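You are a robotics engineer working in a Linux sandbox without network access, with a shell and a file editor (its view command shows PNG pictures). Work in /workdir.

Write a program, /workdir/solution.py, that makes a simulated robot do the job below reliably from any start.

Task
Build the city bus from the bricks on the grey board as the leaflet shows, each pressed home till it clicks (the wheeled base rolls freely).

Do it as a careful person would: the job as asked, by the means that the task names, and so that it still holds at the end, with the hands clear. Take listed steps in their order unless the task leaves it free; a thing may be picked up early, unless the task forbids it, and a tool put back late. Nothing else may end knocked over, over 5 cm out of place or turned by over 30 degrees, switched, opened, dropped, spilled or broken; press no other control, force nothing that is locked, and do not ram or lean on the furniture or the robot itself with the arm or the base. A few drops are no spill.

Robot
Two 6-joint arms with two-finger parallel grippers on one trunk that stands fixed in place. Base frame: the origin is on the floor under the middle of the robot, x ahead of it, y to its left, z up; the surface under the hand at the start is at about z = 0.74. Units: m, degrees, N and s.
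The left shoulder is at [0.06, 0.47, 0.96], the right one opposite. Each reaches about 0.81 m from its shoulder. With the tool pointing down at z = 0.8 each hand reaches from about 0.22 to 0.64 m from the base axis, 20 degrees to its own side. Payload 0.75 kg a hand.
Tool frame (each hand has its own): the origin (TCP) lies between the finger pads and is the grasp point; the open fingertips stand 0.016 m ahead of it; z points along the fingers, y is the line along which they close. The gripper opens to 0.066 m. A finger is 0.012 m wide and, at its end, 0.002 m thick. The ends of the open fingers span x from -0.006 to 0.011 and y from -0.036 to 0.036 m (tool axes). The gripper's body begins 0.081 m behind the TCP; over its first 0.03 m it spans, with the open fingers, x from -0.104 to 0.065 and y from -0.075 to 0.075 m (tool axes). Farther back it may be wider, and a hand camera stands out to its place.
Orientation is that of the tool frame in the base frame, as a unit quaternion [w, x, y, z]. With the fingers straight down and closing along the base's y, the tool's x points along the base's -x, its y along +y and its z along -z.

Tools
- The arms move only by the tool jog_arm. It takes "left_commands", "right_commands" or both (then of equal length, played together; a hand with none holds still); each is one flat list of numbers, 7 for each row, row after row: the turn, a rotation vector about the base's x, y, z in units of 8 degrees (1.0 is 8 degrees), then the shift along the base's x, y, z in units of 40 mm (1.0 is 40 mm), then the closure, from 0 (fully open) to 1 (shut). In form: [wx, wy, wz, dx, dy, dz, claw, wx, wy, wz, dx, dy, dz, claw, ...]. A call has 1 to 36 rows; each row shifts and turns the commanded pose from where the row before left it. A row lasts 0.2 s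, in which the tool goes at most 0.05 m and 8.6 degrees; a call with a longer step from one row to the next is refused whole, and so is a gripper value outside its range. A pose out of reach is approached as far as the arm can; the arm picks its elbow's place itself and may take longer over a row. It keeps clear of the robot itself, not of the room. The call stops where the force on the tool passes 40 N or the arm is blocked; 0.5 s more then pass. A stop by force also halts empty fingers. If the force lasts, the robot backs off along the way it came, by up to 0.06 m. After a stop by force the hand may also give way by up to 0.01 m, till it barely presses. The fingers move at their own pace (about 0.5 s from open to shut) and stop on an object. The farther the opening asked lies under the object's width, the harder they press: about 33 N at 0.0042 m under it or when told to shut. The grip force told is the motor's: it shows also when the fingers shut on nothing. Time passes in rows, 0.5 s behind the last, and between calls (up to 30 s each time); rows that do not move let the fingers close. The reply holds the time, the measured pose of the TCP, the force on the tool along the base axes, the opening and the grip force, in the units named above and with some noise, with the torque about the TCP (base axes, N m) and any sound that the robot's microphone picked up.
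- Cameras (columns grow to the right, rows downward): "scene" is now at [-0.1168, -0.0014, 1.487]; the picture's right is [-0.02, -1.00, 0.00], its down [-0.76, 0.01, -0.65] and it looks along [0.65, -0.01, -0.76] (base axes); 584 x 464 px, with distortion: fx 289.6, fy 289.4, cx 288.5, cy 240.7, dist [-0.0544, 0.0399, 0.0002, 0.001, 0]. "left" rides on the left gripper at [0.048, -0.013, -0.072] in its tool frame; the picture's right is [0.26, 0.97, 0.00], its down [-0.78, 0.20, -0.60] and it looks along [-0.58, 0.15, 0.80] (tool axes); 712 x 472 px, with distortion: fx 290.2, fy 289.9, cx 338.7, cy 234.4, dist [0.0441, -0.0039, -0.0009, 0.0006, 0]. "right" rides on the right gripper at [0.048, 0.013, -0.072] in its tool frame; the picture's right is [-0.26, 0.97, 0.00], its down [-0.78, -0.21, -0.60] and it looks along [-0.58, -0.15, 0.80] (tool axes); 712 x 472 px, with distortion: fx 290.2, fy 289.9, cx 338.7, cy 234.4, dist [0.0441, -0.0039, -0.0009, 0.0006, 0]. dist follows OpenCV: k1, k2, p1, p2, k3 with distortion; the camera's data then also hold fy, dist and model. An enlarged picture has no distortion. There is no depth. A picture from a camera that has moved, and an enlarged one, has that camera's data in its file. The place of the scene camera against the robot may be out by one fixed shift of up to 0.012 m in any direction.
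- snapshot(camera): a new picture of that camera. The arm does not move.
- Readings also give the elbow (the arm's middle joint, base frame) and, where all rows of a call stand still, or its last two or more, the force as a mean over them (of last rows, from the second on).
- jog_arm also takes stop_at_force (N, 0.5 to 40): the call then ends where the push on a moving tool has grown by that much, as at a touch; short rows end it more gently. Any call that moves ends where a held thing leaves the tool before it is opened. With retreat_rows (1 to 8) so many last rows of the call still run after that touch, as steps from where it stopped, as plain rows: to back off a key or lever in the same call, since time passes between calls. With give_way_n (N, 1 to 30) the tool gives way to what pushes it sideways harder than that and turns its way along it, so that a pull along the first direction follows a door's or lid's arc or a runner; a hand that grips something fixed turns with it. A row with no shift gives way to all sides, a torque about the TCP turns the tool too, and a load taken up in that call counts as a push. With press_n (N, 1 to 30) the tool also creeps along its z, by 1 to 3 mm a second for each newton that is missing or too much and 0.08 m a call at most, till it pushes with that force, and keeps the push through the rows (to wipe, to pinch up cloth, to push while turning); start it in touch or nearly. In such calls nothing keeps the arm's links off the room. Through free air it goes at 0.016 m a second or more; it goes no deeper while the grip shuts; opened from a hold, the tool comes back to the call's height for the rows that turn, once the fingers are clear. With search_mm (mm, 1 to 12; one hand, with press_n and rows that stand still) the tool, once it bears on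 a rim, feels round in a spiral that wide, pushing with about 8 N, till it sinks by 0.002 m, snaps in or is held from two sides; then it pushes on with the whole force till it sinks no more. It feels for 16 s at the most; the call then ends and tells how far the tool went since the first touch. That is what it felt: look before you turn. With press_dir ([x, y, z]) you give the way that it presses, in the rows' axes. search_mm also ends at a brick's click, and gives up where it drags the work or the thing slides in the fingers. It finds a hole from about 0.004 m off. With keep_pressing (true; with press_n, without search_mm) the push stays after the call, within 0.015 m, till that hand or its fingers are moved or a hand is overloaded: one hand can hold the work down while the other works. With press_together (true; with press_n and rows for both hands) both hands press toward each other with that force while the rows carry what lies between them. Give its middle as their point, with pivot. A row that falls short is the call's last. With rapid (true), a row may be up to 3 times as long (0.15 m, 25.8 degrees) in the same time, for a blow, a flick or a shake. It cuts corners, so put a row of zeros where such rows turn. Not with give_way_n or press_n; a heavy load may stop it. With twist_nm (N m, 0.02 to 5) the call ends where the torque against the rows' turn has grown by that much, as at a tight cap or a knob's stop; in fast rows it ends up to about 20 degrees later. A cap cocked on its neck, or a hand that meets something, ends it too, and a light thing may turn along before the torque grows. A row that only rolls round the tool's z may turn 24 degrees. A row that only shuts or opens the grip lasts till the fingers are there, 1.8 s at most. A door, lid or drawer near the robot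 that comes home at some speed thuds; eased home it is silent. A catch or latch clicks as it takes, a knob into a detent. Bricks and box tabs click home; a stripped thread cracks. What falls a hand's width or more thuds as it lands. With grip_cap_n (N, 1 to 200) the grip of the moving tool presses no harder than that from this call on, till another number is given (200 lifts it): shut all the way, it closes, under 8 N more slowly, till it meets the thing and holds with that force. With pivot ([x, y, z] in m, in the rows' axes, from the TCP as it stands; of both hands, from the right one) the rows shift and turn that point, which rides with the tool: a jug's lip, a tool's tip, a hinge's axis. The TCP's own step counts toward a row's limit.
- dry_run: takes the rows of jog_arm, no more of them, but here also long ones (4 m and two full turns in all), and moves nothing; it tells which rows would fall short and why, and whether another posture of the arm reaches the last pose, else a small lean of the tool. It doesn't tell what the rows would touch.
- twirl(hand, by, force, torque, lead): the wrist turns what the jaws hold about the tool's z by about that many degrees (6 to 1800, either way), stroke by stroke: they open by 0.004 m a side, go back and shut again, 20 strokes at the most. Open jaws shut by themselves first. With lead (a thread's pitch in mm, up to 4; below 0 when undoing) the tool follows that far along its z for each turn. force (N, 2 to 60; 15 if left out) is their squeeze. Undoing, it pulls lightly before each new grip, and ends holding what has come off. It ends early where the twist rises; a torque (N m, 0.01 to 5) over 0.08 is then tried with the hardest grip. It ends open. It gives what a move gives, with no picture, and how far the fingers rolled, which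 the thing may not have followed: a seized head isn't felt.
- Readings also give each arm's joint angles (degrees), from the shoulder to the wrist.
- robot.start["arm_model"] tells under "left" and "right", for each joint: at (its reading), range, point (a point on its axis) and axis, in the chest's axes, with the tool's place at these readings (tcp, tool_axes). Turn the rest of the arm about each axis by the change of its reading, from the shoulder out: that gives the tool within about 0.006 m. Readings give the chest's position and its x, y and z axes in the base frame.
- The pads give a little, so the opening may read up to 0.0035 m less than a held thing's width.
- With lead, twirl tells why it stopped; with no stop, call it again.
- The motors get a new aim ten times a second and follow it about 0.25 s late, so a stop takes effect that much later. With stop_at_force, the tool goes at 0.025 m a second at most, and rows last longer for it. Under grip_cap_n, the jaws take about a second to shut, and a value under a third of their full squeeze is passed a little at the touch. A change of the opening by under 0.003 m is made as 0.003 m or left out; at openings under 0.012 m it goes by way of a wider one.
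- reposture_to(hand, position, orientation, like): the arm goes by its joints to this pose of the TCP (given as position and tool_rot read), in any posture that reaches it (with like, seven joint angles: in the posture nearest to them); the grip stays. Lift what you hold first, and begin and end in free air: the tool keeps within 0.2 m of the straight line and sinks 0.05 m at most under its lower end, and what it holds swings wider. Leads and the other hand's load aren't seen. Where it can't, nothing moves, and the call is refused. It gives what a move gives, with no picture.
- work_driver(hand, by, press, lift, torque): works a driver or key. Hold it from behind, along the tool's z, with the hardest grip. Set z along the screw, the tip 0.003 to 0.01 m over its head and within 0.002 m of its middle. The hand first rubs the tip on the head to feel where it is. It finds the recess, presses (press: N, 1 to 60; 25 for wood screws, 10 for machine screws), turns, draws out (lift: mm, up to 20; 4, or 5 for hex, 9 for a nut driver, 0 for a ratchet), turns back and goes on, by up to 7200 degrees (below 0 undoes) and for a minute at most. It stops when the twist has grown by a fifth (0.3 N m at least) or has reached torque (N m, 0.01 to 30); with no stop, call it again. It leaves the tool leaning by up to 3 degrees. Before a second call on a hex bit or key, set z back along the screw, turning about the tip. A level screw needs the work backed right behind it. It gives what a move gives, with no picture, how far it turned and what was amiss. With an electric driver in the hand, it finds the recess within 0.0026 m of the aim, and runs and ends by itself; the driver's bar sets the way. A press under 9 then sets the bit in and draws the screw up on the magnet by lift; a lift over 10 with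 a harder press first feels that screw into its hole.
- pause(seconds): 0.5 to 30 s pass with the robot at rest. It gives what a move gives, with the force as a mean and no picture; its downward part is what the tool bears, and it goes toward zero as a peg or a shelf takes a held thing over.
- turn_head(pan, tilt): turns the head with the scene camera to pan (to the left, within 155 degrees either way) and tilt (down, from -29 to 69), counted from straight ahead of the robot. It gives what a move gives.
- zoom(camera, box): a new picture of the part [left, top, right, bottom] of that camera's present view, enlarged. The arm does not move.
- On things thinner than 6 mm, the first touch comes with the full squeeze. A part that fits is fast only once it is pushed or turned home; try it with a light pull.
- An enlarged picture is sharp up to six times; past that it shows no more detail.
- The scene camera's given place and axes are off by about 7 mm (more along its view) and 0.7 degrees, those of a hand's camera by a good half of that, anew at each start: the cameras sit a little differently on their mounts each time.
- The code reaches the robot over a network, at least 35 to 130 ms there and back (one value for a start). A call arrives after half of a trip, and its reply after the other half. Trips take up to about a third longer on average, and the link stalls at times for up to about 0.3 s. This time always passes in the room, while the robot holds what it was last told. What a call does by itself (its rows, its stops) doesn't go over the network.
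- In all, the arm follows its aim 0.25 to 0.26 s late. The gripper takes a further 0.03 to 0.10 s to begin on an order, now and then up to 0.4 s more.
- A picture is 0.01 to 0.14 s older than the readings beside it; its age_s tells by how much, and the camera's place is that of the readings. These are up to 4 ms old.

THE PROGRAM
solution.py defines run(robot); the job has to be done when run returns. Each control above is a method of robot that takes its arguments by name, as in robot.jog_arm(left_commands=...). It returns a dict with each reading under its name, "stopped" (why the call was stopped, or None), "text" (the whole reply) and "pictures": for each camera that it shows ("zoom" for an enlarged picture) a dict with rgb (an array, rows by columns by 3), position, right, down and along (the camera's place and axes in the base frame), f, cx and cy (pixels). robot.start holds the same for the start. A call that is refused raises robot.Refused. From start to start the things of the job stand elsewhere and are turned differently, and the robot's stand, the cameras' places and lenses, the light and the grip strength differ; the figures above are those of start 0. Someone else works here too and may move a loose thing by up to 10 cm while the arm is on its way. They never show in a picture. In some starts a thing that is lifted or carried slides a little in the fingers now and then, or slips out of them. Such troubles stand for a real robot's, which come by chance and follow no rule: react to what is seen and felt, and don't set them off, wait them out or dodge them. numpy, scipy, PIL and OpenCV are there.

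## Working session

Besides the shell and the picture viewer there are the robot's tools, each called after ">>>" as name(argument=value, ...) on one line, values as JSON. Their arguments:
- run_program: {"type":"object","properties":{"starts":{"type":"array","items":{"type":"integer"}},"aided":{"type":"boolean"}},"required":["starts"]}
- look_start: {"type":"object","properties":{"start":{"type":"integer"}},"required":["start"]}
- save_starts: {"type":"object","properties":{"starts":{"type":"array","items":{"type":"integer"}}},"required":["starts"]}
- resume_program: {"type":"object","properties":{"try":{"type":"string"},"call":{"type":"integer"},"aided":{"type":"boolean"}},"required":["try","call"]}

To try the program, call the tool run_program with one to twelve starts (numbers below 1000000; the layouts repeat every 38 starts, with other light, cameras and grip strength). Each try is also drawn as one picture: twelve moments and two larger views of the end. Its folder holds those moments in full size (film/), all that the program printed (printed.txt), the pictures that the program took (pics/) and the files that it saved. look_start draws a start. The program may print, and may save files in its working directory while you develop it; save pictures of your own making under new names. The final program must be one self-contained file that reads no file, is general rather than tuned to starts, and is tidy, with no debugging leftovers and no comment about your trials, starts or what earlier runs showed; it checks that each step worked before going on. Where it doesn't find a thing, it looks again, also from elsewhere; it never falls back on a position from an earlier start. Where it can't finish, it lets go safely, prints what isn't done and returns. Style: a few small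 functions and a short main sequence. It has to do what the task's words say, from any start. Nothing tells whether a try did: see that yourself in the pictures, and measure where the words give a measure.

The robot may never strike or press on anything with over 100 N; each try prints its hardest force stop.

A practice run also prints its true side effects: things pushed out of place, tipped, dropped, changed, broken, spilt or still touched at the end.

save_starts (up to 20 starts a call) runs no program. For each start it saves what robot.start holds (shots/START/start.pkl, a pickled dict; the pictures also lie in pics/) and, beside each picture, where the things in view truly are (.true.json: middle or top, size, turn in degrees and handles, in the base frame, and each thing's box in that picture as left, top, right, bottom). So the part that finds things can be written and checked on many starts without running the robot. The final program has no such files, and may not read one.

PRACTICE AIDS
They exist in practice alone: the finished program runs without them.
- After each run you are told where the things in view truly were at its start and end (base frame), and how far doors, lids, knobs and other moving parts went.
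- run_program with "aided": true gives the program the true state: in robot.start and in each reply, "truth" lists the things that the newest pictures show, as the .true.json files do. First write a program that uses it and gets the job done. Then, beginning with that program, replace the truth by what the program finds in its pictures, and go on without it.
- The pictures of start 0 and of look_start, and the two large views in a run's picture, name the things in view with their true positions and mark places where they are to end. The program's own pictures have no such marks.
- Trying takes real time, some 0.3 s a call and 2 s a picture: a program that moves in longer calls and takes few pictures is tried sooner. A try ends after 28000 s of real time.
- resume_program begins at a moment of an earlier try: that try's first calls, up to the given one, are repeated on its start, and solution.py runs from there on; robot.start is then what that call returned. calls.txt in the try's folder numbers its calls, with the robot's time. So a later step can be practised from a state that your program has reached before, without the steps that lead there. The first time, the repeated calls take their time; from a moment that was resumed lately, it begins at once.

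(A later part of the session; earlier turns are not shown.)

View /workdir/tmp/a.png

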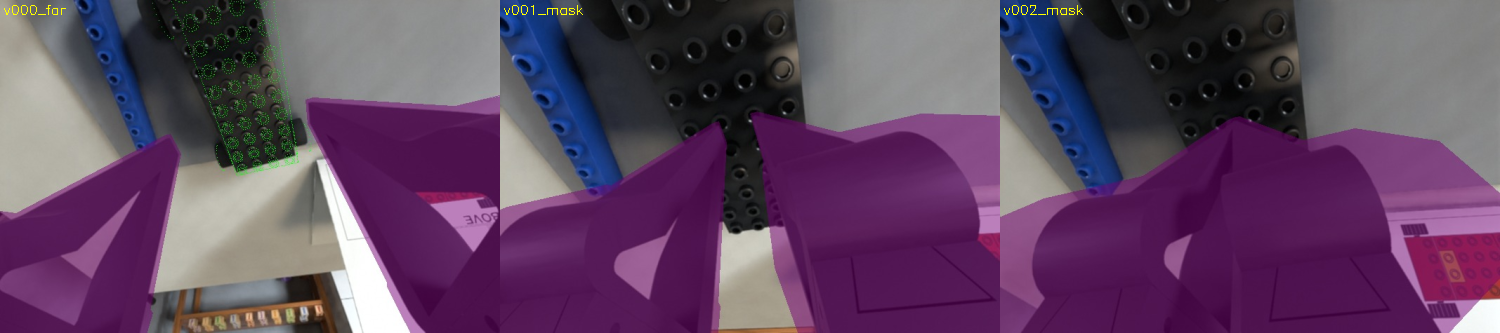

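```bash
cd /workdir && ls && wc -l src/*.py exp/*.py && cat src/a_geom.py src/b_shapes.py
```

```text
dev.py
exp
mont.py
pics
runs
shots
solution.py
src
start0
t1.py
t2.py
t3.py
t4.py
t5.py
t6.py
tmp
   49 src/a_geom.py
  123 src/b_shapes.py
  120 src/c_view.py
   87 src/d_arm.py
   33 exp/base.py
   48 exp/dbg.py
   38 exp/e1.py
   21 exp/e2.py
   29 exp/e3.py
   14 exp/e4.py
   25 exp/e5.py
  587 total
"""Builds the city bus of the leaflet, brick by brick, guided by the cameras."""
import itertools

import cv2
import numpy as np
from numpy.linalg import inv, norm
from scipy.spatial import ConvexHull
from scipy.spatial.transform import Rotation

X, Y, Z = np.eye(3)


# ---------------------------------------------------------------- poses

def frame(shift=(0, 0, 0), turn=(0, 0, 0)):
    """A 4x4 pose from a shift (m) and a rotation vector (degrees)."""
    pose = np.eye(4)
    pose[:3, :3] = cv2.Rodrigues(np.radians(np.asarray(turn, float)))[0]
    pose[:3, 3] = shift
    return pose


def turn_of(pose):
    return Rotation.from_matrix(pose[:3, :3]).as_rotvec(degrees=True)


def carry(pose, points):
    return np.asarray(points) @ pose[:3, :3].T + pose[:3, 3]


def gap(start, end):
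    """The shift and the turn, in the outer axes, that lead from one pose to another."""
    return end[:3, 3] - start[:3, 3], turn_of(end[:3, :3] @ start[:3, :3].T)


def moved(pose, shift=(0, 0, 0), turn=(0, 0, 0), about=None):
    """A pose turned about a point (its origin by default) and shifted, in the outer axes."""
    about = pose[:3, 3] if about is None else np.asarray(about)
    return frame(about + shift, turn) @ frame(-about) @ pose


def unit(vectors):
    return vectors / np.maximum(norm(vectors, axis=-1, keepdims=True), 1e-12)


def heading(pose):
    return np.degrees(np.arctan2(pose[1, 0], pose[0, 0]))


# ---------------------------------------------------------------- shapes

PITCH, BRICK, PLATE, PLAY = 0.016, 0.0192, 0.0064, 0.0002
STUD_HEIGHT, STUD_RADIUS, STUD_BORE = 0.0042, 0.0047, 0.0029
DECK = 0.032
SPACING = 0.0015


def segment(start, end):
    """Samples (point, tangent) along a straight edge."""
    start, end = np.asarray(start, float), np.asarray(end, float)
    count = max(2, round(norm(end - start) / SPACING))
    points = start + np.outer((np.arange(count) + 0.5) / count, end - start)
    return np.stack([points, np.tile(unit(end - start), (count, 1))], 1)


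def outline(corners):
    return np.concatenate([segment(a, b) for a, b in zip(corners, np.roll(corners, -1, 0))])


def circle(centre, radius, count, first=X, second=Y):
    angle = (np.arange(count)[:, None] + 0.5) * 2 * np.pi / count
    outward = np.cos(angle) * first + np.sin(angle) * second
    return np.stack([centre + radius * outward, np.cos(angle) * second - np.sin(angle) * first], 1)


def solid(corners):
    """The face planes of a convex body, repeated up to a fixed number."""
    planes = np.unique(ConvexHull(corners).equations.round(6), axis=0)
    return np.resize(planes, (10, 4))


class Shape:
    """Edges to look for in a picture, and the convex bodies that can hide them."""

    def __init__(self, edges=(), solids=()):
        self.edges = np.concatenate([np.empty((0, 2, 3)), *edges])
        self.solids = np.reshape(solids, (-1, 10, 4))

    def __add__(self, other):
        return Shape([self.edges, other.edges], np.concatenate([self.solids, other.solids]))

    def at(self, pose):
        edges = np.stack([carry(pose, self.edges[:, 0]), self.edges[:, 1] @ pose[:3, :3].T], 1)
        return Shape([edges], self.solids @ inv(pose))

    def hides(self, eye, points):
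        """Which points lie behind one of the bodies, seen from the eye."""
        hidden = np.zeros(len(points), bool)
        for planes in self.solids:
            height = points @ planes[:, :3].T + planes[:, 3] + 0.0001
            rise = (eye - points) @ planes[:, :3].T + 1e-12
            crossing = -height / rise
            enters = np.where(rise < 0, crossing, 0).max(1)
            hidden |= enters < np.where(rise > 0, crossing, 1).min(1)
        return hidden


def prism(profile, length):
    """A (y, z) profile drawn out along x."""
    near, far = (np.array([(side * length / 2, y, z) for y, z in profile]) for side in (-1, 1))
    edges = [outline(near), outline(far)] + [segment(a, b) for a, b in zip(near, far)]
    return Shape(edges, [solid(np.vstack([near, far]))])


def block(columns, rows, top, bottom=0.0):
    half = rows * PITCH / 2 - PLAY
    return prism([(-half, bottom), (half, bottom), (half, top), (-half, top)], columns * PITCH - 2 * PLAY)


def studs(columns, rows, level, aside=0.0):
    top = STUD_HEIGHT * Z
    rings = [circle(top, STUD_RADIUS, 16), circle(top, STUD_BORE, 14), circle(0 * Z, STUD_RADIUS, 12)]
    corners = np.vstack([circle(end, STUD_RADIUS, 8)[:, 0] for end in (top, -0.001 * Z)])
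    stud = Shape(rings, [solid(corners)])
    places = itertools.product(np.arange(columns) - (columns - 1) / 2, np.arange(rows) - (rows - 1) / 2)
    return sum((stud.at(frame((i * PITCH, j * PITCH + aside, level))) for i, j in places), Shape())


def brick_shape(columns, rows, height):
    return block(columns, rows, height) + studs(columns, rows, height)


def window_shape():
    opening = [(-0.0265, 0.0065), (0.0265, 0.0065), (0.0265, 0.0325), (-0.0265, 0.0325)]
    faces = [outline([(x, side * (PITCH / 2 - PLAY), z) for x, z in opening]) for side in (-1, 1)]
    return brick_shape(4, 1, 2 * BRICK) + Shape(faces)


def slope_shape():
    half = PITCH - PLAY
    profile = [(-half, 0), (half, 0), (half, BRICK), (0, BRICK), (-half, 0.0064)]
    return prism(profile, 4 * PITCH - 2 * PLAY) + studs(4, 1, BRICK, PITCH / 2)


def base_shape():
    shape = block(10, 4, DECK, 0.0192) + studs(10, 4, DECK)
    for x, y in itertools.product((-0.065, 0.065), (-0.040, 0.040)):
        hubs = [np.array([x, y + side * 0.0065, 0.014]) for side in (-1, 1)]
        corners = np.vstack([circle(hub, 0.014, 8, X, Z)[:, 0] for hub in hubs])
        shape += Shape([circle(hub, 0.014, 24, X, Z) for hub in hubs], [solid(corners)])
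    return shape


def on_fingers(points, width):
    """Points given in mm on one finger, in the tool's frame, for both fingers."""
    return [(np.array(points) / 1000 + Y * width / 2) * (1, side, 1) for side in (-1, 1)]


def finger_shape(width):
    rims = [((8.0, 0, 16.5), (-1.66, 0, 16.45)), ((-1.66, 0, 16.45), (-14.8, 3.62, -20)),
            ((7.93, 1.9, 17.13), (13.0, 12.64, -8))]
    return Shape([segment(*ends) for rim in rims for ends in on_fingers(rim, width)])


def finger_hulls(width):
    blade = [(9.2, -0.6, 17.5), (9.2, 2.6, 17.5), (-2.4, -0.6, 17.5), (-2.4, 2.6, 17.5),
             (21.5, 5, -45), (21.5, 29, -45), (-25, 5, -45), (-25, 20, -45)]
    knuckle = [(30, 5, -47), (30, 26, -47), (34, 5, -58), (34, 28, -58), (15, 5, -38), (15, 28, -38),
               (-27, 5, -45), (-27, 5, -66), (-27, 28, -66), (33, 5, -66), (33, 28, -66)]
    return on_fingers(blade, width) + on_fingers(knuckle, width)
```

```bash
cd /workdir && cat src/c_view.py src/d_arm.py
```

```text
# ---------------------------------------------------------------- pictures

def sample(image, pixels):
    """Bilinear values of an image at an array (a, b, 2) of pixels."""
    return cv2.remap(image, pixels.astype(np.float32), None, cv2.INTER_LINEAR)


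class View:
    """An undistorted picture, its camera's pose and the edges in it."""

    def __init__(self, picture, camera=None):
        self.rgb, self.focal = picture["rgb"], picture["f"]
        self.middle = np.array([picture["cx"], picture["cy"]])
        self.camera = self.told(picture) if camera is None else camera
        self.covered = np.zeros(self.rgb.shape[:2], np.uint8)
        tones = cv2.GaussianBlur(np.sqrt(self.rgb.astype(np.float32) + 6), (0, 0), 0.8)
        across, down = (cv2.Scharr(tones, -1, *order) / 32 for order in ((1, 0), (0, 1)))
        self.edges = np.dstack([(across ** 2 - down ** 2).sum(2), 2 * (across * down).sum(2)])
        self.edges /= max(12 * np.median(norm(self.edges, axis=2)), 0.002)

    @staticmethod
    def told(picture):
        camera = frame(picture["position"])
        axes = np.transpose([picture[name] for name in ("right", "down", "along")])
        camera[:3, :3] = Rotation.from_matrix(axes).as_matrix()
        return camera

    def project(self, points):
        local = carry(inv(self.camera), points)
        return self.focal * local[..., :2] / np.maximum(local[..., 2:], 0.002) + self.middle

    def ground(self, pixels, level):
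        """The points at a given height that some pixels show."""
        flat = (np.asarray(pixels, float) - self.middle) / self.focal
        rays = flat @ self.camera[:3, :2].T + self.camera[:3, 2]
        return self.camera[:3, 3] + rays * (level - self.camera[2, 3]) / rays[..., 2:]

    def shows(self, pixels):
        return sample(1 - self.covered, pixels[:, None])[:, 0] > 0

    def visible(self, shape, pose, others=Shape()):
        """The edge samples of a shape that this picture should show."""
        eye, points = self.camera[:3, 3], carry(pose, shape.edges[:, 0])
        seen = self.shows(self.project(points))
        seen[seen] = ~(shape.at(pose) + others).hides(eye, points[seen])
        return shape.edges[seen]

    def trace(self, edges, pose):
        """Points in space, their pixels and the edges' normals in the picture."""
        points = carry(pose, edges[:, 0])
        pixels = self.project(points)
        along = unit(self.project(points + 1e-4 * edges[:, 1] @ pose[:3, :3].T) - pixels)
        return points, pixels, along[:, ::-1] * (1, -1)

    @staticmethod
    def response(field, pixels, normals):
        """How strongly edges with these normals show at an array (edge, trial, 2) of pixels."""
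        doubled = np.stack([normals[:, 0] ** 2 - normals[:, 1] ** 2, 2 * normals.prod(1)], 1)
        return (sample(field, pixels) @ doubled[:, :, None].astype(np.float32))[..., 0]

    def support(self, edges, pose):
        """For each edge sample, 0 to 1: is there an edge right at it in the picture?"""
        _, pixels, normals = self.trace(edges, pose)
        steps = np.array([-0.5, 0, 0.5, -2.5, 2.5])
        profile = self.response(self.edges, pixels[:, None] + steps[:, None] * normals[:, None], normals).clip(0)
        at, beside = profile[:, :3].max(1), profile[:, 3:].max(1)
        return at / (at + 1 + 0.5 * beside)

    def refine(self, shape, pose, spread, others=Shape(), blurs=(4, 2.5, 1.5, 1), expected=None):
        """Pulls a shape onto the picture's edges; spread is its freedom (m, degrees) in its own axes."""
        expected = pose if expected is None else expected
        stiffness = np.diag(1 / np.square(spread))
        for blur in blurs:
            edges = self.visible(shape, pose, others)
            if len(edges) < 20:
                return pose, 0.0
            for _ in range(6):
                slopes, offsets, weights = self.pulls(edges, pose, blur)
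                drift = inv(expected) @ pose
                push = slopes.T @ (weights * offsets) - stiffness @ np.r_[drift[:3, 3], turn_of(drift)]
                step = np.linalg.solve(slopes.T @ (weights[:, None] * slopes) + stiffness, push)
                pose = pose @ frame(step[:3], step[3:])
        return pose, float(self.support(edges, pose).mean())

    def pulls(self, edges, pose, blur):
        """Per edge sample: pixels moved per change of pose, way to the nearest edge, and trust."""
        points, pixels, normals = self.trace(edges, pose)
        steps = np.arange(-3 * blur, 3 * blur + 0.1, 0.5)
        profile = self.response(self.edges, pixels[:, None] + steps[:, None] * normals[:, None], normals).clip(0)
        before, here, after = profile[:, :-2], profile[:, 1:-1], profile[:, 2:]
        places = steps[1:-1] + 0.25 * ((after - before) / (2 * here - before - after + 1e-9)).clip(-1, 1)
        odds = np.where((here > before) & (here >= after), here / np.sqrt(1 + here), 0)
        odds = odds * np.exp(-0.5 * (places / blur) ** 2)
        total = odds.sum(1)
        local = np.concatenate([np.broadcast_to(np.eye(3), (len(edges), 3, 3)),
                                np.radians(np.cross(np.eye(3), edges[:, :1]))], 1)
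        nudged = self.project(points[:, None] + 1e-5 * local @ pose[:3, :3].T) - pixels[:, None]
        slopes = (nudged * normals[:, None]).sum(2) / 1e-5
        return slopes, (odds * places).sum(1) / (total + 1e-9), total / (total + 1) / (8 * blur ** 2)

    def search(self, shape, poses, reach, others=Shape(), keep=4, blur=2.0):
        """The best matches when each pose is slid across the picture by up to reach (m)."""
        field = cv2.GaussianBlur(self.edges / (1 + norm(self.edges, axis=2, keepdims=True)), (0, 0), blur)
        found = []
        for pose in poses:
            edges = self.visible(shape, pose, others)
            if len(edges) < 20:
                continue
            points, pixels, normals = self.trace(edges[::1 + len(edges) // 500], pose)
            metres = carry(inv(self.camera), points)[:, 2].mean() / self.focal
            steps = np.arange(-np.ceil(reach / metres / blur), np.ceil(reach / metres / blur) + 1) * blur
            slides = np.dstack(np.meshgrid(steps, steps))
            scores = self.response(field, pixels[:, None] + slides.reshape(-1, 2), normals)
            scores = scores.mean(0).reshape(len(steps), -1)
            for peak in zip(*np.nonzero(scores >= cv2.dilate(scores, np.ones((5, 5))))):
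                found.append((scores[peak], pose, self.camera[:3, :2] @ slides[peak] * metres))
        found.sort(key=lambda match: -match[0])
        return [moved(pose, shift) for _, pose, shift in found[:keep]]


# ---------------------------------------------------------------- arms

OPEN = 0.066
TIP = np.array([0.0033, 0, 0.0165])
DOWN = np.diag([-1.0, 1, -1, 1])
JOINTS = [0, 1, 3, 4, 5, 6]


class Arm:
    """One arm. Poses are true ones: the readings, corrected by what its camera has seen."""

    def __init__(self, robot, side):
        self.robot, self.side, self.reply = robot, side, robot.start
        self.aim, self.claw = self.reading(), 0.0
        self.error = np.eye(4)
        self.lens = robot.start["pictures"][side]
        self.mount = inv(self.aim) @ View.told(self.lens)

    def reading(self):
        pose = frame(self.reply[self.side + "_position"])
        pose[:3, :3] = Rotation.from_quat(np.roll(self.reply[self.side + "_tool_rot"], -1)).as_matrix()
        return pose

    def pose(self):
        return self.reading() @ self.error

    def width(self):
        return self.reply[self.side + "_width"]

    def rows_to(self, aim, step):
        shift, turn = gap(self.aim, aim)
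        count = int(max(1, np.ceil(norm(shift) / step), np.ceil(norm(turn) / 8)))
        self.aim = aim
        return [[*(turn / 8 / count), *(shift / 0.04 / count), self.claw]] * count

    def play(self, rows, **options):
        for first in range(0, len(rows), 36):
            commands = {self.side + "_commands": np.ravel(rows[first:first + 36]).tolist()}
            self.reply = self.robot.jog_arm(**commands, **options)
            if self.reply["stopped"]:
                self.aim = self.reading()
                return False
        return True

    def still(self, count=1):
        return [[0, 0, 0, 0, 0, 0, self.claw]] * count

    def travel(self, *poses, step=0.035):
        return self.play([row for pose in poses for row in self.rows_to(pose @ inv(self.error), step)] + self.still())

    def corrected(self, pose):
        return moved(self.aim, *gap(self.reading(), pose @ inv(self.error)))

    def nudge(self, pose, step=0.004, **options):
        return self.play(self.rows_to(self.corrected(pose), step) + self.still(), **options)

    def settle(self, pose):
        """Comes down on a pose always the same way, so that the joints' friction acts alike each time."""
        aim = self.corrected(pose)
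        aside = unit(np.cross(Z, aim[:3, 3] - (0.06, 0.47 if self.side == "left" else -0.47, 0)))
        rows = self.rows_to(moved(aim, 0.018 * Z + 0.004 * aside), 0.03) + self.still()
        rows += self.rows_to(moved(aim, 0.012 * Z), 0.03) + self.rows_to(aim, 0.006)
        return self.play(rows + self.still())

    def grip(self, width):
        self.claw = 1 - width / OPEN
        self.play(self.still(2))

    def look(self, box=None):
        height, width = self.lens["rgb"].shape[:2]
        picture = self.robot.zoom(camera=self.side, box=box or [0, 0, width, height])["pictures"]["zoom"]
        view = View(picture, self.pose() @ self.mount)
        for hull in finger_hulls(self.width()):
            pixels = view.project(carry(self.pose(), hull))
            cv2.fillConvexPoly(view.covered, cv2.convexHull(pixels.astype(np.int32)), 1)
        return view

    def calibrate(self):
        """Finds how the camera sits on the hand, from where it sees the open fingers."""
        view = View(self.robot.zoom(camera=self.side, box=[160, 80, 540, 332])["pictures"]["zoom"], self.mount)
        fingers = finger_shape(self.width())
        trials = view.search(fingers, [frame(depth * Z) for depth in np.arange(-0.012, 0.013, 0.001)], 0.014)
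        pose, score = max((view.refine(fingers, trial, [0.01] * 3 + [0.3] * 3) for trial in trials), key=lambda fit: fit[1])
        self.mount = inv(pose) @ self.mount
        return pose, score
```

```bash
cd /workdir && cat exp/dbg.py exp/e4.py dev.py mont.py; ls runs shots shots/0 shots/0/pics
```

```text
import pickle, time
np.set_printoptions(precision=2, suppress=True, linewidth=220)
LOG=[]
def mm(T): return '%s %s'%(T[:3,3]*1000,turn_of(T))
def keep(tag,view,*fits):
    LOG.append(dict(tag=tag,png=cv2.imencode('.png',view.rgb)[1],f=view.focal,middle=view.middle,camera=view.camera.copy(),covered=cv2.imencode('.png',view.covered)[1],fits=[(s.edges.astype('f4'),s.solids,P) for s,P in fits]))
    im=view.rgb[:,:,::-1].copy(); im[view.covered>0]=im[view.covered>0]//2+np.uint8([60,0,60])
    for i,(sh,P) in enumerate(fits):
        e=view.visible(sh,P,sum((s.at(p) for j,(s,p) in enumerate(fits) if j!=i),Shape()))
        if len(e):
            for p in view.trace(e,P)[1].round().astype(int): im[min(p[1],im.shape[0]-1),min(p[0],im.shape[1]-1)]=[(0,255,0),(255,255,0),(255,0,255)][i%3]
    cv2.imwrite('v%03d_%s.jpg'%(len(LOG)-1,tag),im,[cv2.IMWRITE_JPEG_QUALITY,92])
def extra(r): return {k:v for k,v in r.items() if not k.startswith(('left_','right_','chest','head','text','truth','pictures','right joints','left joints'))}
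def state(a): r=a.reply; return 'F %s w %.1f g %s %s'%(r.get(a.side+'_mean force',r[a.side+'_wrist_force']),a.width()*1000,r[a.side+'_finger_force'],extra(r))
def tpose(t): return frame((*t['centre'][:2],t['foot_top_z'][0]),(0,0,t['yaw']+(90 if 'slope' in t['name'] else 0)))
FREE=[.01,.01,.01,4,4,4]
def find(view,sh,T,reach,others=Shape(),wide=False,sp=FREE):
    poses=[moved(T,(0,0,dz),(0,0,a)) for a in(-4,-2,0,2,4) for dz in (-.006,0,.006)] if wide else [T]
    return max([view.refine(sh,p,sp,others,expected=T) for p in view.search(sh,poses,reach,others,keep=4 if wide else 2)],key=lambda r:r[1])
def anchor(a,seen,true): a.error=inv(a.reading())@true@inv(seen)@a.pose()
def facing(T,G,want):
    c=[G,frame(turn=(0,0,180))@G]
    return max(c,key=lambda g:-(T@g)[:3,0]@np.array([np.cos(np.radians(want)),np.sin(np.radians(want)),0]))
def pick(a,sh,T,level,top,yaw=0,opening=0.03,want=0,x=0):
    G=facing(T,frame((x,0,level),(0,0,yaw))@DOWN@frame(-TIP),want)
    a.claw=0
    a.travel(moved(T@G,Z*0.09)); v=a.look(); P,s=find(v,sh,T,0.025,wide=True); keep('far',v,(sh,P)); anchor(a,P,T); print('far',round(s,2),mm(a.error)); P=T
    up=frame(Z*(top-level+0.003))
    a.claw=1-opening/OPEN
    for i in range(5):
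        a.settle(P@up@G); v=a.look(); P,s=find(v,sh,P,0.005); e=inv(P@up@G)@a.pose(); print('  hover',round(s,2),mm(e))
        if norm(e[:2,3])<0.0006: break
    keep('hover',v,(sh,P))
    a.nudge(P@G); v=a.look(); P,s=find(v,sh,P,0.004); print('  down',round(s,2),mm(inv(P@G)@a.pose()),state(a)); keep('down',v,(sh,P))
    a.grip(0); v=a.look(); P,s=find(v,sh,P,0.004); print('  shut',round(s,2),mm(inv(P@G)@a.pose()),state(a)); keep('shut',v,(sh,P))
    H=inv(a.pose())@P
    a.travel(moved(a.pose(),Z*0.11)); v=a.look(); P,s=find(v,sh,a.pose()@H,0.004); print('  up',round(s,2),mm(inv(P@G)@a.pose()),state(a)); keep('up',v,(sh,P))
    return inv(a.pose())@P
def both(a,sh,H,bus,B,tag,reach=0.004):
    v=a.look([100,0,600,331]); P,s=find(v,sh,a.pose()@H,0.003); B,sb=find(v,bus,B,reach,sh.at(P)); keep(tag,v,(sh,P),(bus,B))
    return inv(a.pose())@P,B,'%.2f %.2f'%(s,sb)
def hover(a,sh,H,bus,B,slot,off=(0,0)):
    a.travel(moved(B@slot@inv(H),Z*0.07)); v=a.look(); P,s=find(v,bus,B,0.007,sh.at(a.pose()@H),wide=True); keep('bus',v,(bus,P),(sh,a.pose()@H)); anchor(a,P,B); print('bus',round(s,2),mm(a.error))
    goal=frame((*off,STUD_HEIGHT+0.003))@slot
    for i in range(8):
        a.settle(B@frame(Z*(0.010 if i==0 else 0))@goal@inv(H)); H,B,s=both(a,sh,H,bus,B,'hover'); e=inv(B@goal)@a.pose()@H; print('  hover',s,mm(e),'B',mm(B))
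        if norm(e[:2,3])<0.0004 and norm(turn_of(e))<0.6 and i>1: break
    return H,B
def run(robot):
  try:
    th=[t for t in robot.start['truth'] if 'size' in t]
    a=Arm(robot,'right'); P,s=a.calibrate(); print('calib',mm(P),s)
    sh=brick_shape(8,1,BRICK); bus=base_shape(); B=tpose(th[0])@frame(turn=(0,0,180))
    H=pick(a,sh,tpose(th[1])@frame(turn=(0,0,180)),0.006,BRICK+STUD_HEIGHT,want=-60)
    slot=frame((-PITCH,-1.5*PITCH,DECK))
    H,B=hover(a,sh,H,bus,B,slot)
    for i in range(18):
        ok=a.play(a.rows_to(moved(a.aim,-Z*0.0015),0.002)+a.still(2)); H,B,s=both(a,sh,H,bus,B,'press'); print(i,s,mm(inv(B@slot)@a.pose()@H),'B',B[:3,3]*1000,'H',H[:3,3]*1000,state(a))
        if not ok: break
    P=a.pose()@H; a.grip(0.026); a.travel(moved(a.pose(),Z*0.08)); a.grip(OPEN)
    H,B,s=both(a,sh,inv(a.pose())@P,bus,B,'end'); print('end',s,mm(inv(B@slot)@a.pose()@H))
  finally: pickle.dump(LOG,open('log.pkl','wb'))
import glob, pickle, sys, time, json
for f in sorted(glob.glob('/workdir/src/[a-y]_*.py')): exec(compile(open(f).read(), f, 'exec'))
np.set_printoptions(precision=2, suppress=True, linewidth=200)
def draw(v, shape, pose, im=None, others=None, col=(0,255,0), up=2):
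    if im is None: im=cv2.resize(v.rgb[:,:,::-1],None,fx=up,fy=up,interpolation=cv2.INTER_CUBIC)
    e=v.visible(shape,pose,others or Shape())
    if len(e)==0: return im
    for p in v.trace(e,pose)[1]:
        cv2.circle(im,tuple(np.round(((p+0.5)*up-0.5)*8).astype(int)),6,col,-1,cv2.LINE_AA,3)
    return im
def grid(ims,cols,out='/workdir/tmp/a.png',w=None):
    if w: ims=[cv2.resize(i,(w,int(i.shape[0]*w/i.shape[1])),interpolation=cv2.INTER_AREA) for i in ims]
    H=max(i.shape[0] for i in ims); W=max(i.shape[1] for i in ims)
    ims=[np.pad(i,((0,H-i.shape[0]),(0,W-i.shape[1]),(0,0))) for i in ims]
    while len(ims)%cols: ims.append(np.zeros_like(ims[0]))
    cv2.imwrite(out,np.vstack([np.hstack(ims[i:i+cols]) for i in range(0,len(ims),cols)]))
SH={'black wheeled base':base_shape(),'blue one-by-eight brick':brick_shape(8,1,BRICK),'red two-by-four sloped brick':slope_shape(),
 'yellow one-by-four window frame':window_shape(),'white one-by-four window frame':window_shape(),'red four-by-four building plate':brick_shape(4,4,PLATE),'yellow one-by-two brick':brick_shape(2,1,BRICK)}
def tpose(t):
    return frame((*t['centre'][:2],t['foot_top_z'][0]),(0,0,t['yaw']+(90 if 'slope' in t['name'] else 0)))
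import sys, cv2, numpy as np
out, cols, w = sys.argv[1], int(sys.argv[2]), int(sys.argv[3])
ims=[]
for f in sys.argv[4:]:
    im=cv2.imread(f); h=int(im.shape[0]*w/im.shape[1]); im=cv2.resize(im,(w,h),interpolation=cv2.INTER_AREA)
    cv2.putText(im,f.split('/')[-1][:-4],(3,14),0,0.45,(0,255,255),1); ims.append(im)
H=max(i.shape[0] for i in ims)
ims=[np.pad(i,((0,H-i.shape[0]),(0,0),(0,0))) for i in ims]
while len(ims)%cols: ims.append(np.zeros_like(ims[0]))
cv2.imwrite(out,np.vstack([np.hstack(ims[i:i+cols]) for i in range(0,len(ims),cols)]))
runs:
002_start0
003_start0
004_start0
005_start0
006_start0
007_start9

shots:
0
1
10
11
12
13
14
15
16
17
18
19
2
3
4
5
6
7
8
9

shots/0:
pics
start.pkl

shots/0/pics:
000_left.json
000_left.png
000_left.true.json
000_right.json
000_right.png
000_right.true.json
000_scene.json
000_scene.png
000_scene.true.json
```

View /workdir/start0/pics/000_scene.png

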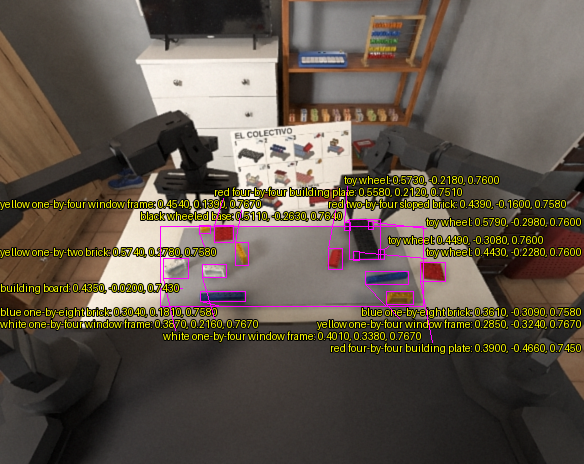

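```bash
cd /workdir && cat shots/0/pics/000_scene.true.json; cat t5.py; ls runs/006_start0 runs/006_start0/film; cat runs/006_start0/printed.txt | head -60
```

```text
{"time_s": 0.0, "things": [{"name": "black wheeled base", "centre": [0.511, -0.263, 0.764], "size": [0.16, 0.09, 0.036], "yaw": -176.0, "tilt": 0, "foot_top_z": [0.746, 0.782], "box": [349, 219, 380, 259]}, {"name": "blue one-by-eight brick", "centre": [0.361, -0.309, 0.758], "size": [0.128, 0.016, 0.023], "yaw": 98.0, "tilt": 0, "foot_top_z": [0.746, 0.769], "box": [365, 271, 408, 284]}, {"name": "blue one-by-eight brick", "centre": [0.304, 0.181, 0.758], "size": [0.128, 0.016, 0.023], "yaw": -88.0, "tilt": 0, "foot_top_z": [0.746, 0.769], "box": [200, 291, 245, 301]}, {"name": "red two-by-four sloped brick", "centre": [0.439, -0.16, 0.758], "size": [0.032, 0.064, 0.023], "yaw": 71.0, "tilt": 0, "foot_top_z": [0.746, 0.769], "box": [328, 248, 342, 269]}, {"name": "yellow one-by-four window frame", "centre": [0.285, -0.324, 0.767], "size": [0.064, 0.016, 0.043], "yaw": 88.0, "tilt": 0, "foot_top_z": [0.746, 0.789], "box": [386, 291, 413, 304]}, {"name": "yellow one-by-four window frame", "centre": [0.454, 0.139, 0.767], "size": [0.064, 0.016, 0.043], "yaw": -155.0, "tilt": 0, "foot_top_z": [0.746, 0.789], "box": [235, 242, 248, 265]}, {"name": "white one-by-four window frame", "centre": [0.387, 0.216, 0.767], "size": [0.064, 0.016, 0.043], "yaw": -95.0, "tilt": 0, "foot_top_z": [0.746, 0.789], "box": [202, 264, 226, 277]}, {"name": "white one-by-four window frame", "centre": [0.401, 0.338, 0.767], "size": [0.064, 0.016, 0.043], "yaw": -59.0, "tilt": 0, "foot_top_z": [0.746, 0.789], "box": [163, 258, 188, 278]}, {"name": "red four-by-four building plate", "centre": [0.558, 0.212, 0.751], "size": [0.064, 0.064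, 0.011], "yaw": 6.0, "tilt": 0, "foot_top_z": [0.746, 0.757], "box": [214, 225, 233, 242]}, {"name": "red four-by-four building plate", "centre": [0.39, -0.466, 0.745], "size": [0.064, 0.064, 0.011], "yaw": -99.0, "tilt": 0, "foot_top_z": [0.74, 0.751], "box": [420, 262, 445, 281]}, {"name": "yellow one-by-two brick", "centre": [0.574, 0.278, 0.758], "size": [0.032, 0.016, 0.023], "yaw": 110.0, "tilt": 0, "foot_top_z": [0.746, 0.769], "box": [199, 225, 210, 233]}, {"name": "toy wheel", "centre": [0.443, -0.228, 0.76], "moves": "turns", "axis": [0.07, -1.0, 0.0], "pivot": [0.443, -0.228, 0.76], "now": 0.0, "shut_open": [0.0, 360.0], "box": [353, 251, 359, 260]}, {"name": "toy wheel", "centre": [0.449, -0.308, 0.76], "moves": "turns", "axis": [0.07, -1.0, 0.0], "pivot": [0.449, -0.308, 0.76], "now": 0.0, "shut_open": [0.0, 360.0], "box": [378, 249, 384, 259]}, {"name": "toy wheel", "centre": [0.573, -0.218, 0.76], "moves": "turns", "axis": [0.07, -1.0, 0.0], "pivot": [0.573, -0.218, 0.76], "now": 0.0, "shut_open": [0.0, 360.0], "box": [344, 222, 350, 230]}, {"name": "building board", "centre": [0.435, -0.02, 0.743], "size": [0.76, 0.31, 0.006], "yaw": -90.0, "tilt": 0, "foot_top_z": [0.74, 0.746], "box": [160, 226, 423, 306]}, {"name": "toy wheel", "centre": [0.579, -0.298, 0.76], "moves": "turns", "axis": [0.07, -1.0, 0.0], "pivot": [0.579, -0.298, 0.76], "now": 0.0, "shut_open": [0.0, 360.0], "box": [368, 221, 373, 229]}]}exec(open('dev.py').read())
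sys.path.insert(0,'exp'); import base
np.set_printoptions(precision=2, suppress=True, linewidth=200)
class Kin:
    def __init__(s,m,chest):
        k=[0,1,3,4,5,6]; s.at=np.array(m['at'])[k]; s.pt=np.array(m['point'])[k]+chest; s.ax=unit(np.array(m['axis'])[k]); s.rng=np.array(m['range'])[k]
        s.T=frame(np.array(m['tcp'])+chest); s.T[:3,:3]=Rotation.from_matrix(np.array(m['tool_axes']).T).as_matrix()
    def fk(s,q):
        T=np.eye(4); P=[];A=[]
        for p,a,d in zip(s.pt,s.ax,q-s.at):
            P.append(carry(T,p)); A.append(T[:3,:3]@a); T=T@frame(p,a*d)@frame(-p)
        T=T@s.T; A=np.array(A)
        return T,np.vstack([np.cross(A,T[:3,3]-np.array(P)).T,A.T])
    def ik(s,T,q):
        q=np.array(q,float)
        for i in range(10):
            F,J=s.fk(q); d,w=gap(F,T); q+=np.degrees(np.linalg.solve(J,np.r_[d,np.radians(w)]))
        return q
D={'left':[],'right':[]}
for run in('004','005'):
    L=pickle.load(open(f'runs/{run}_start0/log.pkl','rb')); st=L[0]['r']
    K={h:Kin(st['arm_model'][h],np.array(st['chest position'])) for h in D}
    for l in L:
        if l['kind']!='move' or l['r']['stopped']: continue
        h=l['h']; r=l['r']; q=np.array(r[h+'_joint angles'])[[0,1,3,4,5,6]]; T,J=K[h].fk(q); d,w=gap(T,base.pose(r,h))
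        qr=K[h].ik(base.pose(r,h),q); qc=K[h].ik(l['cmd'],q); tau=J.T@np.r_[r.get(h+'_mean force',r[h+'_wrist_force']),r[h+'_moment']]
        D[h].append((qc-qr,tau))
        if run=='005' or h=='left': print(h[0],q.round(),'fk',d*1000,w,'lag',qc-qr,'tau',tau)
for h in D:
    a=np.array(D[h])
    for j in range(6):
        c=np.polyfit(np.radians(a[:,0,j]),a[:,1,j],1); print(h,j,c,np.corrcoef(a[:,0,j],a[:,1,j])[0,1].round(2))
runs/006_start0:
calls.txt
film
film.png
log.pkl
pics
printed.txt
solution.py
v000_far.jpg
v001_hover.jpg
v002_down.jpg
v003_shut.jpg
v004_up.jpg
v005_bus.jpg
v006_hover.jpg
v007_hover.jpg
v008_hover.jpg
v009_hover.jpg
v010_hover.jpg
v011_hover.jpg
v012_hover.jpg
v013_hover.jpg
v014_press.jpg
v015_press.jpg
v016_press.jpg
v017_press.jpg
v018_press.jpg
v019_press.jpg
v020_press.jpg
v021_press.jpg
v022_press.jpg
v023_press.jpg
v024_press.jpg
v025_press.jpg
v026_press.jpg
v027_press.jpg
v028_press.jpg
v029_press.jpg
v030_press.jpg
v031_press.jpg
v032_end.jpg

runs/006_start0/film:
00_0s.png
01_6s.png
02_13s.png
03_24s.png
04_30s.png
05_37s.png
06_44s.png
07_50s.png
08_56s.png
09_69s.png
10_75s.png
11_76s.png
calib [0.27 0.64 0.76] [ 0.28 -0.05 -0.54] 0.9790406823158264
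far 0.72 [ 1.95 -3.21 -1.17] [-1.31  3.32  3.27]
  hover 0.76 [-1.78  0.86  0.2 ] [-4.07  0.39  1.09]
  hover 0.75 [ 0.12 -2.79  1.24] [-0.38  0.1  -0.08]
  hover 0.7 [-0.68 -0.75 -0.72] [-1.67  0.66 -0.16]
  hover 0.65 [ 1.3   0.47 -0.57] [-2.8   0.81 -0.21]
  hover 0.62 [ 1.48 -2.02  0.08] [-1.49  0.22  0.15]
  down 0.58 [-0.25  0.04 -1.79] [-4.08  0.02  0.29] F [-8.1, -4.4, 6.9] w 29.6 g 0.0 {'stopped': None, 't': 17.6}
  shut 0.8 [-3.39  0.02  4.9 ] [-0.31 -2.23 -0.3 ] F [-5.88, -2.68, 4.03] w 14.8 g 33.2 {'stopped': None, 't': 19.0}
  up 0.78 [-3.35  0.18  4.79] [-3.21 -2.14 -0.21] F [0.9, -0.3, -7.4] w 14.8 g 33.0 {'stopped': None, 't': 20.9}
bus 0.67 [-8.13  4.49 -3.92] [-0.14  5.01  3.97]
  hover 0.78 0.83 [-0.42 -3.38  4.17] [ 6.21 -6.41  0.06] B [ 511.41 -259.66  746.99] [-2.89  5.25  4.46]
  hover 0.78 0.78 [-3.6   1.41 -0.84] [0.82 0.51 0.8 ] B [ 514.81 -261.08  747.02] [-3.58  4.64  3.72]
  hover 0.76 0.78 [0.84 0.08 0.61] [-0.17 -0.1   0.3 ] B [ 514.84 -261.32  747.25] [-3.57  4.7   3.5 ]
  hover 0.77 0.77 [1.07 0.76 0.06] [-0.05 -0.16 -0.09] B [ 514.74 -260.98  747.35] [-3.53  4.63  3.67]
  hover 0.76 0.76 [-0.59 -0.37  0.9 ] [-0.09 -0.28 -0.12] B [ 514.58 -261.1   747.08] [-3.49  4.87  3.59]
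  hover 0.78 0.75 [-0.69 -0.36 -0.07] [0.02 0.23 0.35] B [ 514.74 -261.13  747.26] [-3.51  4.81  3.61]
  hover 0.77 0.77 [1.22 0.11 0.21] [ 0.16 -0.17 -0.15] B [ 514.5  -261.07  747.39] [-3.51  4.78  3.64]
  hover 0.78 0.79 [-0.96  0.34 -1.25] [-0.08  0.29 -0.06] B [ 515.08 -260.73  747.26] [-3.4   4.55  3.67]
0 0.77 0.79 [-0.99  0.25  5.12] [-0.02  0.16 -0.04] B [ 514.92 -260.82  747.24] H [ 7.2  -0.01 21.  ] F [0.37, 0.54, 4.03] w 14.8 g 33.0 {'stopped': None, 't': 45.3}
1 0.77 0.80 [-0.98  0.21  4.6 ] [-0.07  0.08 -0.04] B [ 515.23 -260.83  747.28] H [ 7.21 -0.02 20.98] F [-0.04, 0.41, 4.51] w 14.8 g 33.1 {'stopped': None, 't': 46.9}
2 0.78 0.80 [-0.82  0.33  4.36] [ 0.   -0.16 -0.05] B [ 515.63 -260.78  747.29] H [ 7.2  -0.01 21.  ] F [1.85, 1.03, 6.42] w 14.8 g 33.0 {'stopped': None, 't': 48.5}
3 0.76 0.79 [-0.03 -0.08  3.6 ] [-0.03 -0.3  -0.02] B [ 515.54 -260.54  747.29] H [ 7.18 -0.01 21.02] F [1.81, 0.68, 7.37] w 14.8 g 32.3 {'stopped': None, 't': 50.0}
4 0.77 0.79 [-0.06 -0.09  3.56] [-0.03 -0.3  -0.03] B [ 515.61 -260.57  747.23] H [ 7.2  -0.02 21.  ] F [1.44, 0.58, 8.89] w 14.8 g 32.7 {'stopped': None, 't': 51.6}
5 0.76 0.80 [-0.03 -0.09  3.46] [ 0.07 -0.33 -0.01] B [ 516.3  -260.    747.44] H [ 7.2  -0.02 21.01] F [-0.71, -0.46, 11.07] w 14.8 g 33.3 {'stopped': None, 't': 53.1}
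6 0.77 0.80 [-0.03 -0.09  3.38] [ 0.13 -0.34 -0.02] B [ 516.47 -260.    747.4 ] H [ 7.2  -0.02 21.01] F [-4.11, -2.25, 12.58] w 14.8 g 33.1 {'stopped': None, 't': 54.7}
7 0.77 0.80 [-0.09 -0.09  3.44] [ 0.1  -0.33 -0.05] B [ 517.57 -260.23  747.32] H [ 7.27 -0.02 20.92] F [-1.43, -1.07, 13.0] w 14.8 g 33.2 {'stopped': None, 't': 56.2}
8 0.77 0.80 [-0.05 -0.09  3.22] [ 0.16 -0.36 -0.04] B [ 518.57 -260.11  747.43] H [ 7.25 -0.02 20.94] F [-5.62, -2.83, 15.75] w 14.8 g 32.9 {'stopped': None, 't': 57.8}
9 0.77 0.80 [-0.03 -0.07  3.14] [ 0.25 -0.4  -0.04] B [ 519.87 -259.57  747.46] H [ 7.29 -0.03 20.89] F [1.22, 0.11, 15.74] w 14.8 g 33.2 {'stopped': None, 't': 59.3}
10 0.77 0.80 [-0.04 -0.07  2.9 ] [ 0.33 -0.54 -0.03] B [ 520.68 -259.69  747.3 ] H [ 7.3  -0.02 20.87] F [-1.83, -0.75, 17.7] w 14.8 g 32.6 {'stopped': None, 't': 60.9}
11 0.77 0.78 [-0.04 -0.07  2.64] [ 0.3  -0.67 -0.03] B [ 521.49 -259.48  747.57] H [ 7.31 -0.02 20.85] F [-3.19, -1.51, 18.26] w 14.8 g 32.9 {'stopped': None, 't': 62.5}
12 0.77 0.78 [ 0.01 -0.06  0.59] [ 0.25 -0.44  0.01] B [ 521.61 -259.64  747.44] H [ 7.31 -0.03 20.84] F [-2.68, -1.39, 18.07] w 14.8 g 33.2 {'stopped': None, 't': 64.0}
13 0.77 0.78 [ 0.04 -0.06  0.57] [ 0.3  -0.47  0.03] B [ 522.14 -259.55  747.43] H [ 7.28 -0.03 20.87] F [-3.77, -2.23, 19.69] w 14.8 g 33.5 {'stopped': None, 't': 65.6}
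14 0.76 0.77 [ 0.02 -0.08  0.51] [ 0.28 -0.38 -0.  ] B [ 523.01 -259.17  747.52] H [ 7.33 -0.05 20.78] F [-2.74, -1.5, 20.21] w 14.8 g 32.7 {'stopped': None, 't': 67.2}
15 0.77 0.77 [ 0.04 -0.08  0.51] [ 0.31 -0.45  0.02] B [ 523.48 -259.2   747.39] H [ 7.34 -0.05 20.79] F [-1.53, -1.14, 20.91] w 14.8 g 32.8 {'stopped': None, 't': 68.7}
16 0.78 0.76 [ 0.05 -0.07  0.24] [ 0.26 -0.18  0.01] B [ 524.13 -259.38  747.44] H [ 7.35 -0.05 20.72] F [-5.47, -3.15, 22.32] w 14.8 g 33.4 {'stopped': None, 't': 70.2, 'heard': 'click'}
17 0.77 0.76 [ 0.05 -0.07  0.24] [ 0.27 -0.22  0.  ] B [ 525.34 -259.04  747.52] H [ 7.39 -0.06 20.63] F [-4.89, -2.98, 24.39] w 14.8 g 33.0 {'stopped': None, 't': 71.8}
end 0.77 0.56 [-0.6   0.17  0.92] [ 0.91  1.12 -0.04]
Traceback (most recent call last):
  File "solution.py", line 432, in run
    finally: pickle.dump(LOG,open('log.pkl','wb'))
             ~~~~~~~~~~~^^^^^^^^^^^^^^^^^^^^^^^^^^
_pickle.PicklingError: Can't pickle <class '<run_path>.Shape'>: import of module '<run_path>' failed
```

```bash
cd /workdir && ls runs/002_start0 runs/002_start0/pics runs/003_start0/pics | head -80; python mont.py tmp/a.png 2 712 runs/006_start0/v000_far.jpg runs/006_start0/v003_shut.jpg runs/006_start0/v005_bus.jpg runs/006_start0/v013_hover.jpg
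```

```text
runs/002_start0:
calls.txt
film
film.png
pics
printed.txt
solution.py

runs/002_start0/pics:
000_left.json
000_left.png
000_right.json
000_right.png
000_scene.json
000_scene.png
001_zoom.json
001_zoom.png
002_zoom.json
002_zoom.png
003_zoom.json
003_zoom.png
004_zoom.json
004_zoom.png
005_zoom.json
005_zoom.png
006_zoom.json
006_zoom.png
007_zoom.json
007_zoom.png

runs/003_start0/pics:
000_left.json
000_left.png
000_right.json
000_right.png
000_scene.json
000_scene.png
008_right.json
008_right.png
009_zoom.json
009_zoom.png
010_zoom.json
010_zoom.png
081_right.json
081_right.png
083_right.json
083_right.png
085_right.json
085_right.png
087_right.json
087_right.png
088_zoom.json
088_zoom.png
091_zoom.json
091_zoom.png
```

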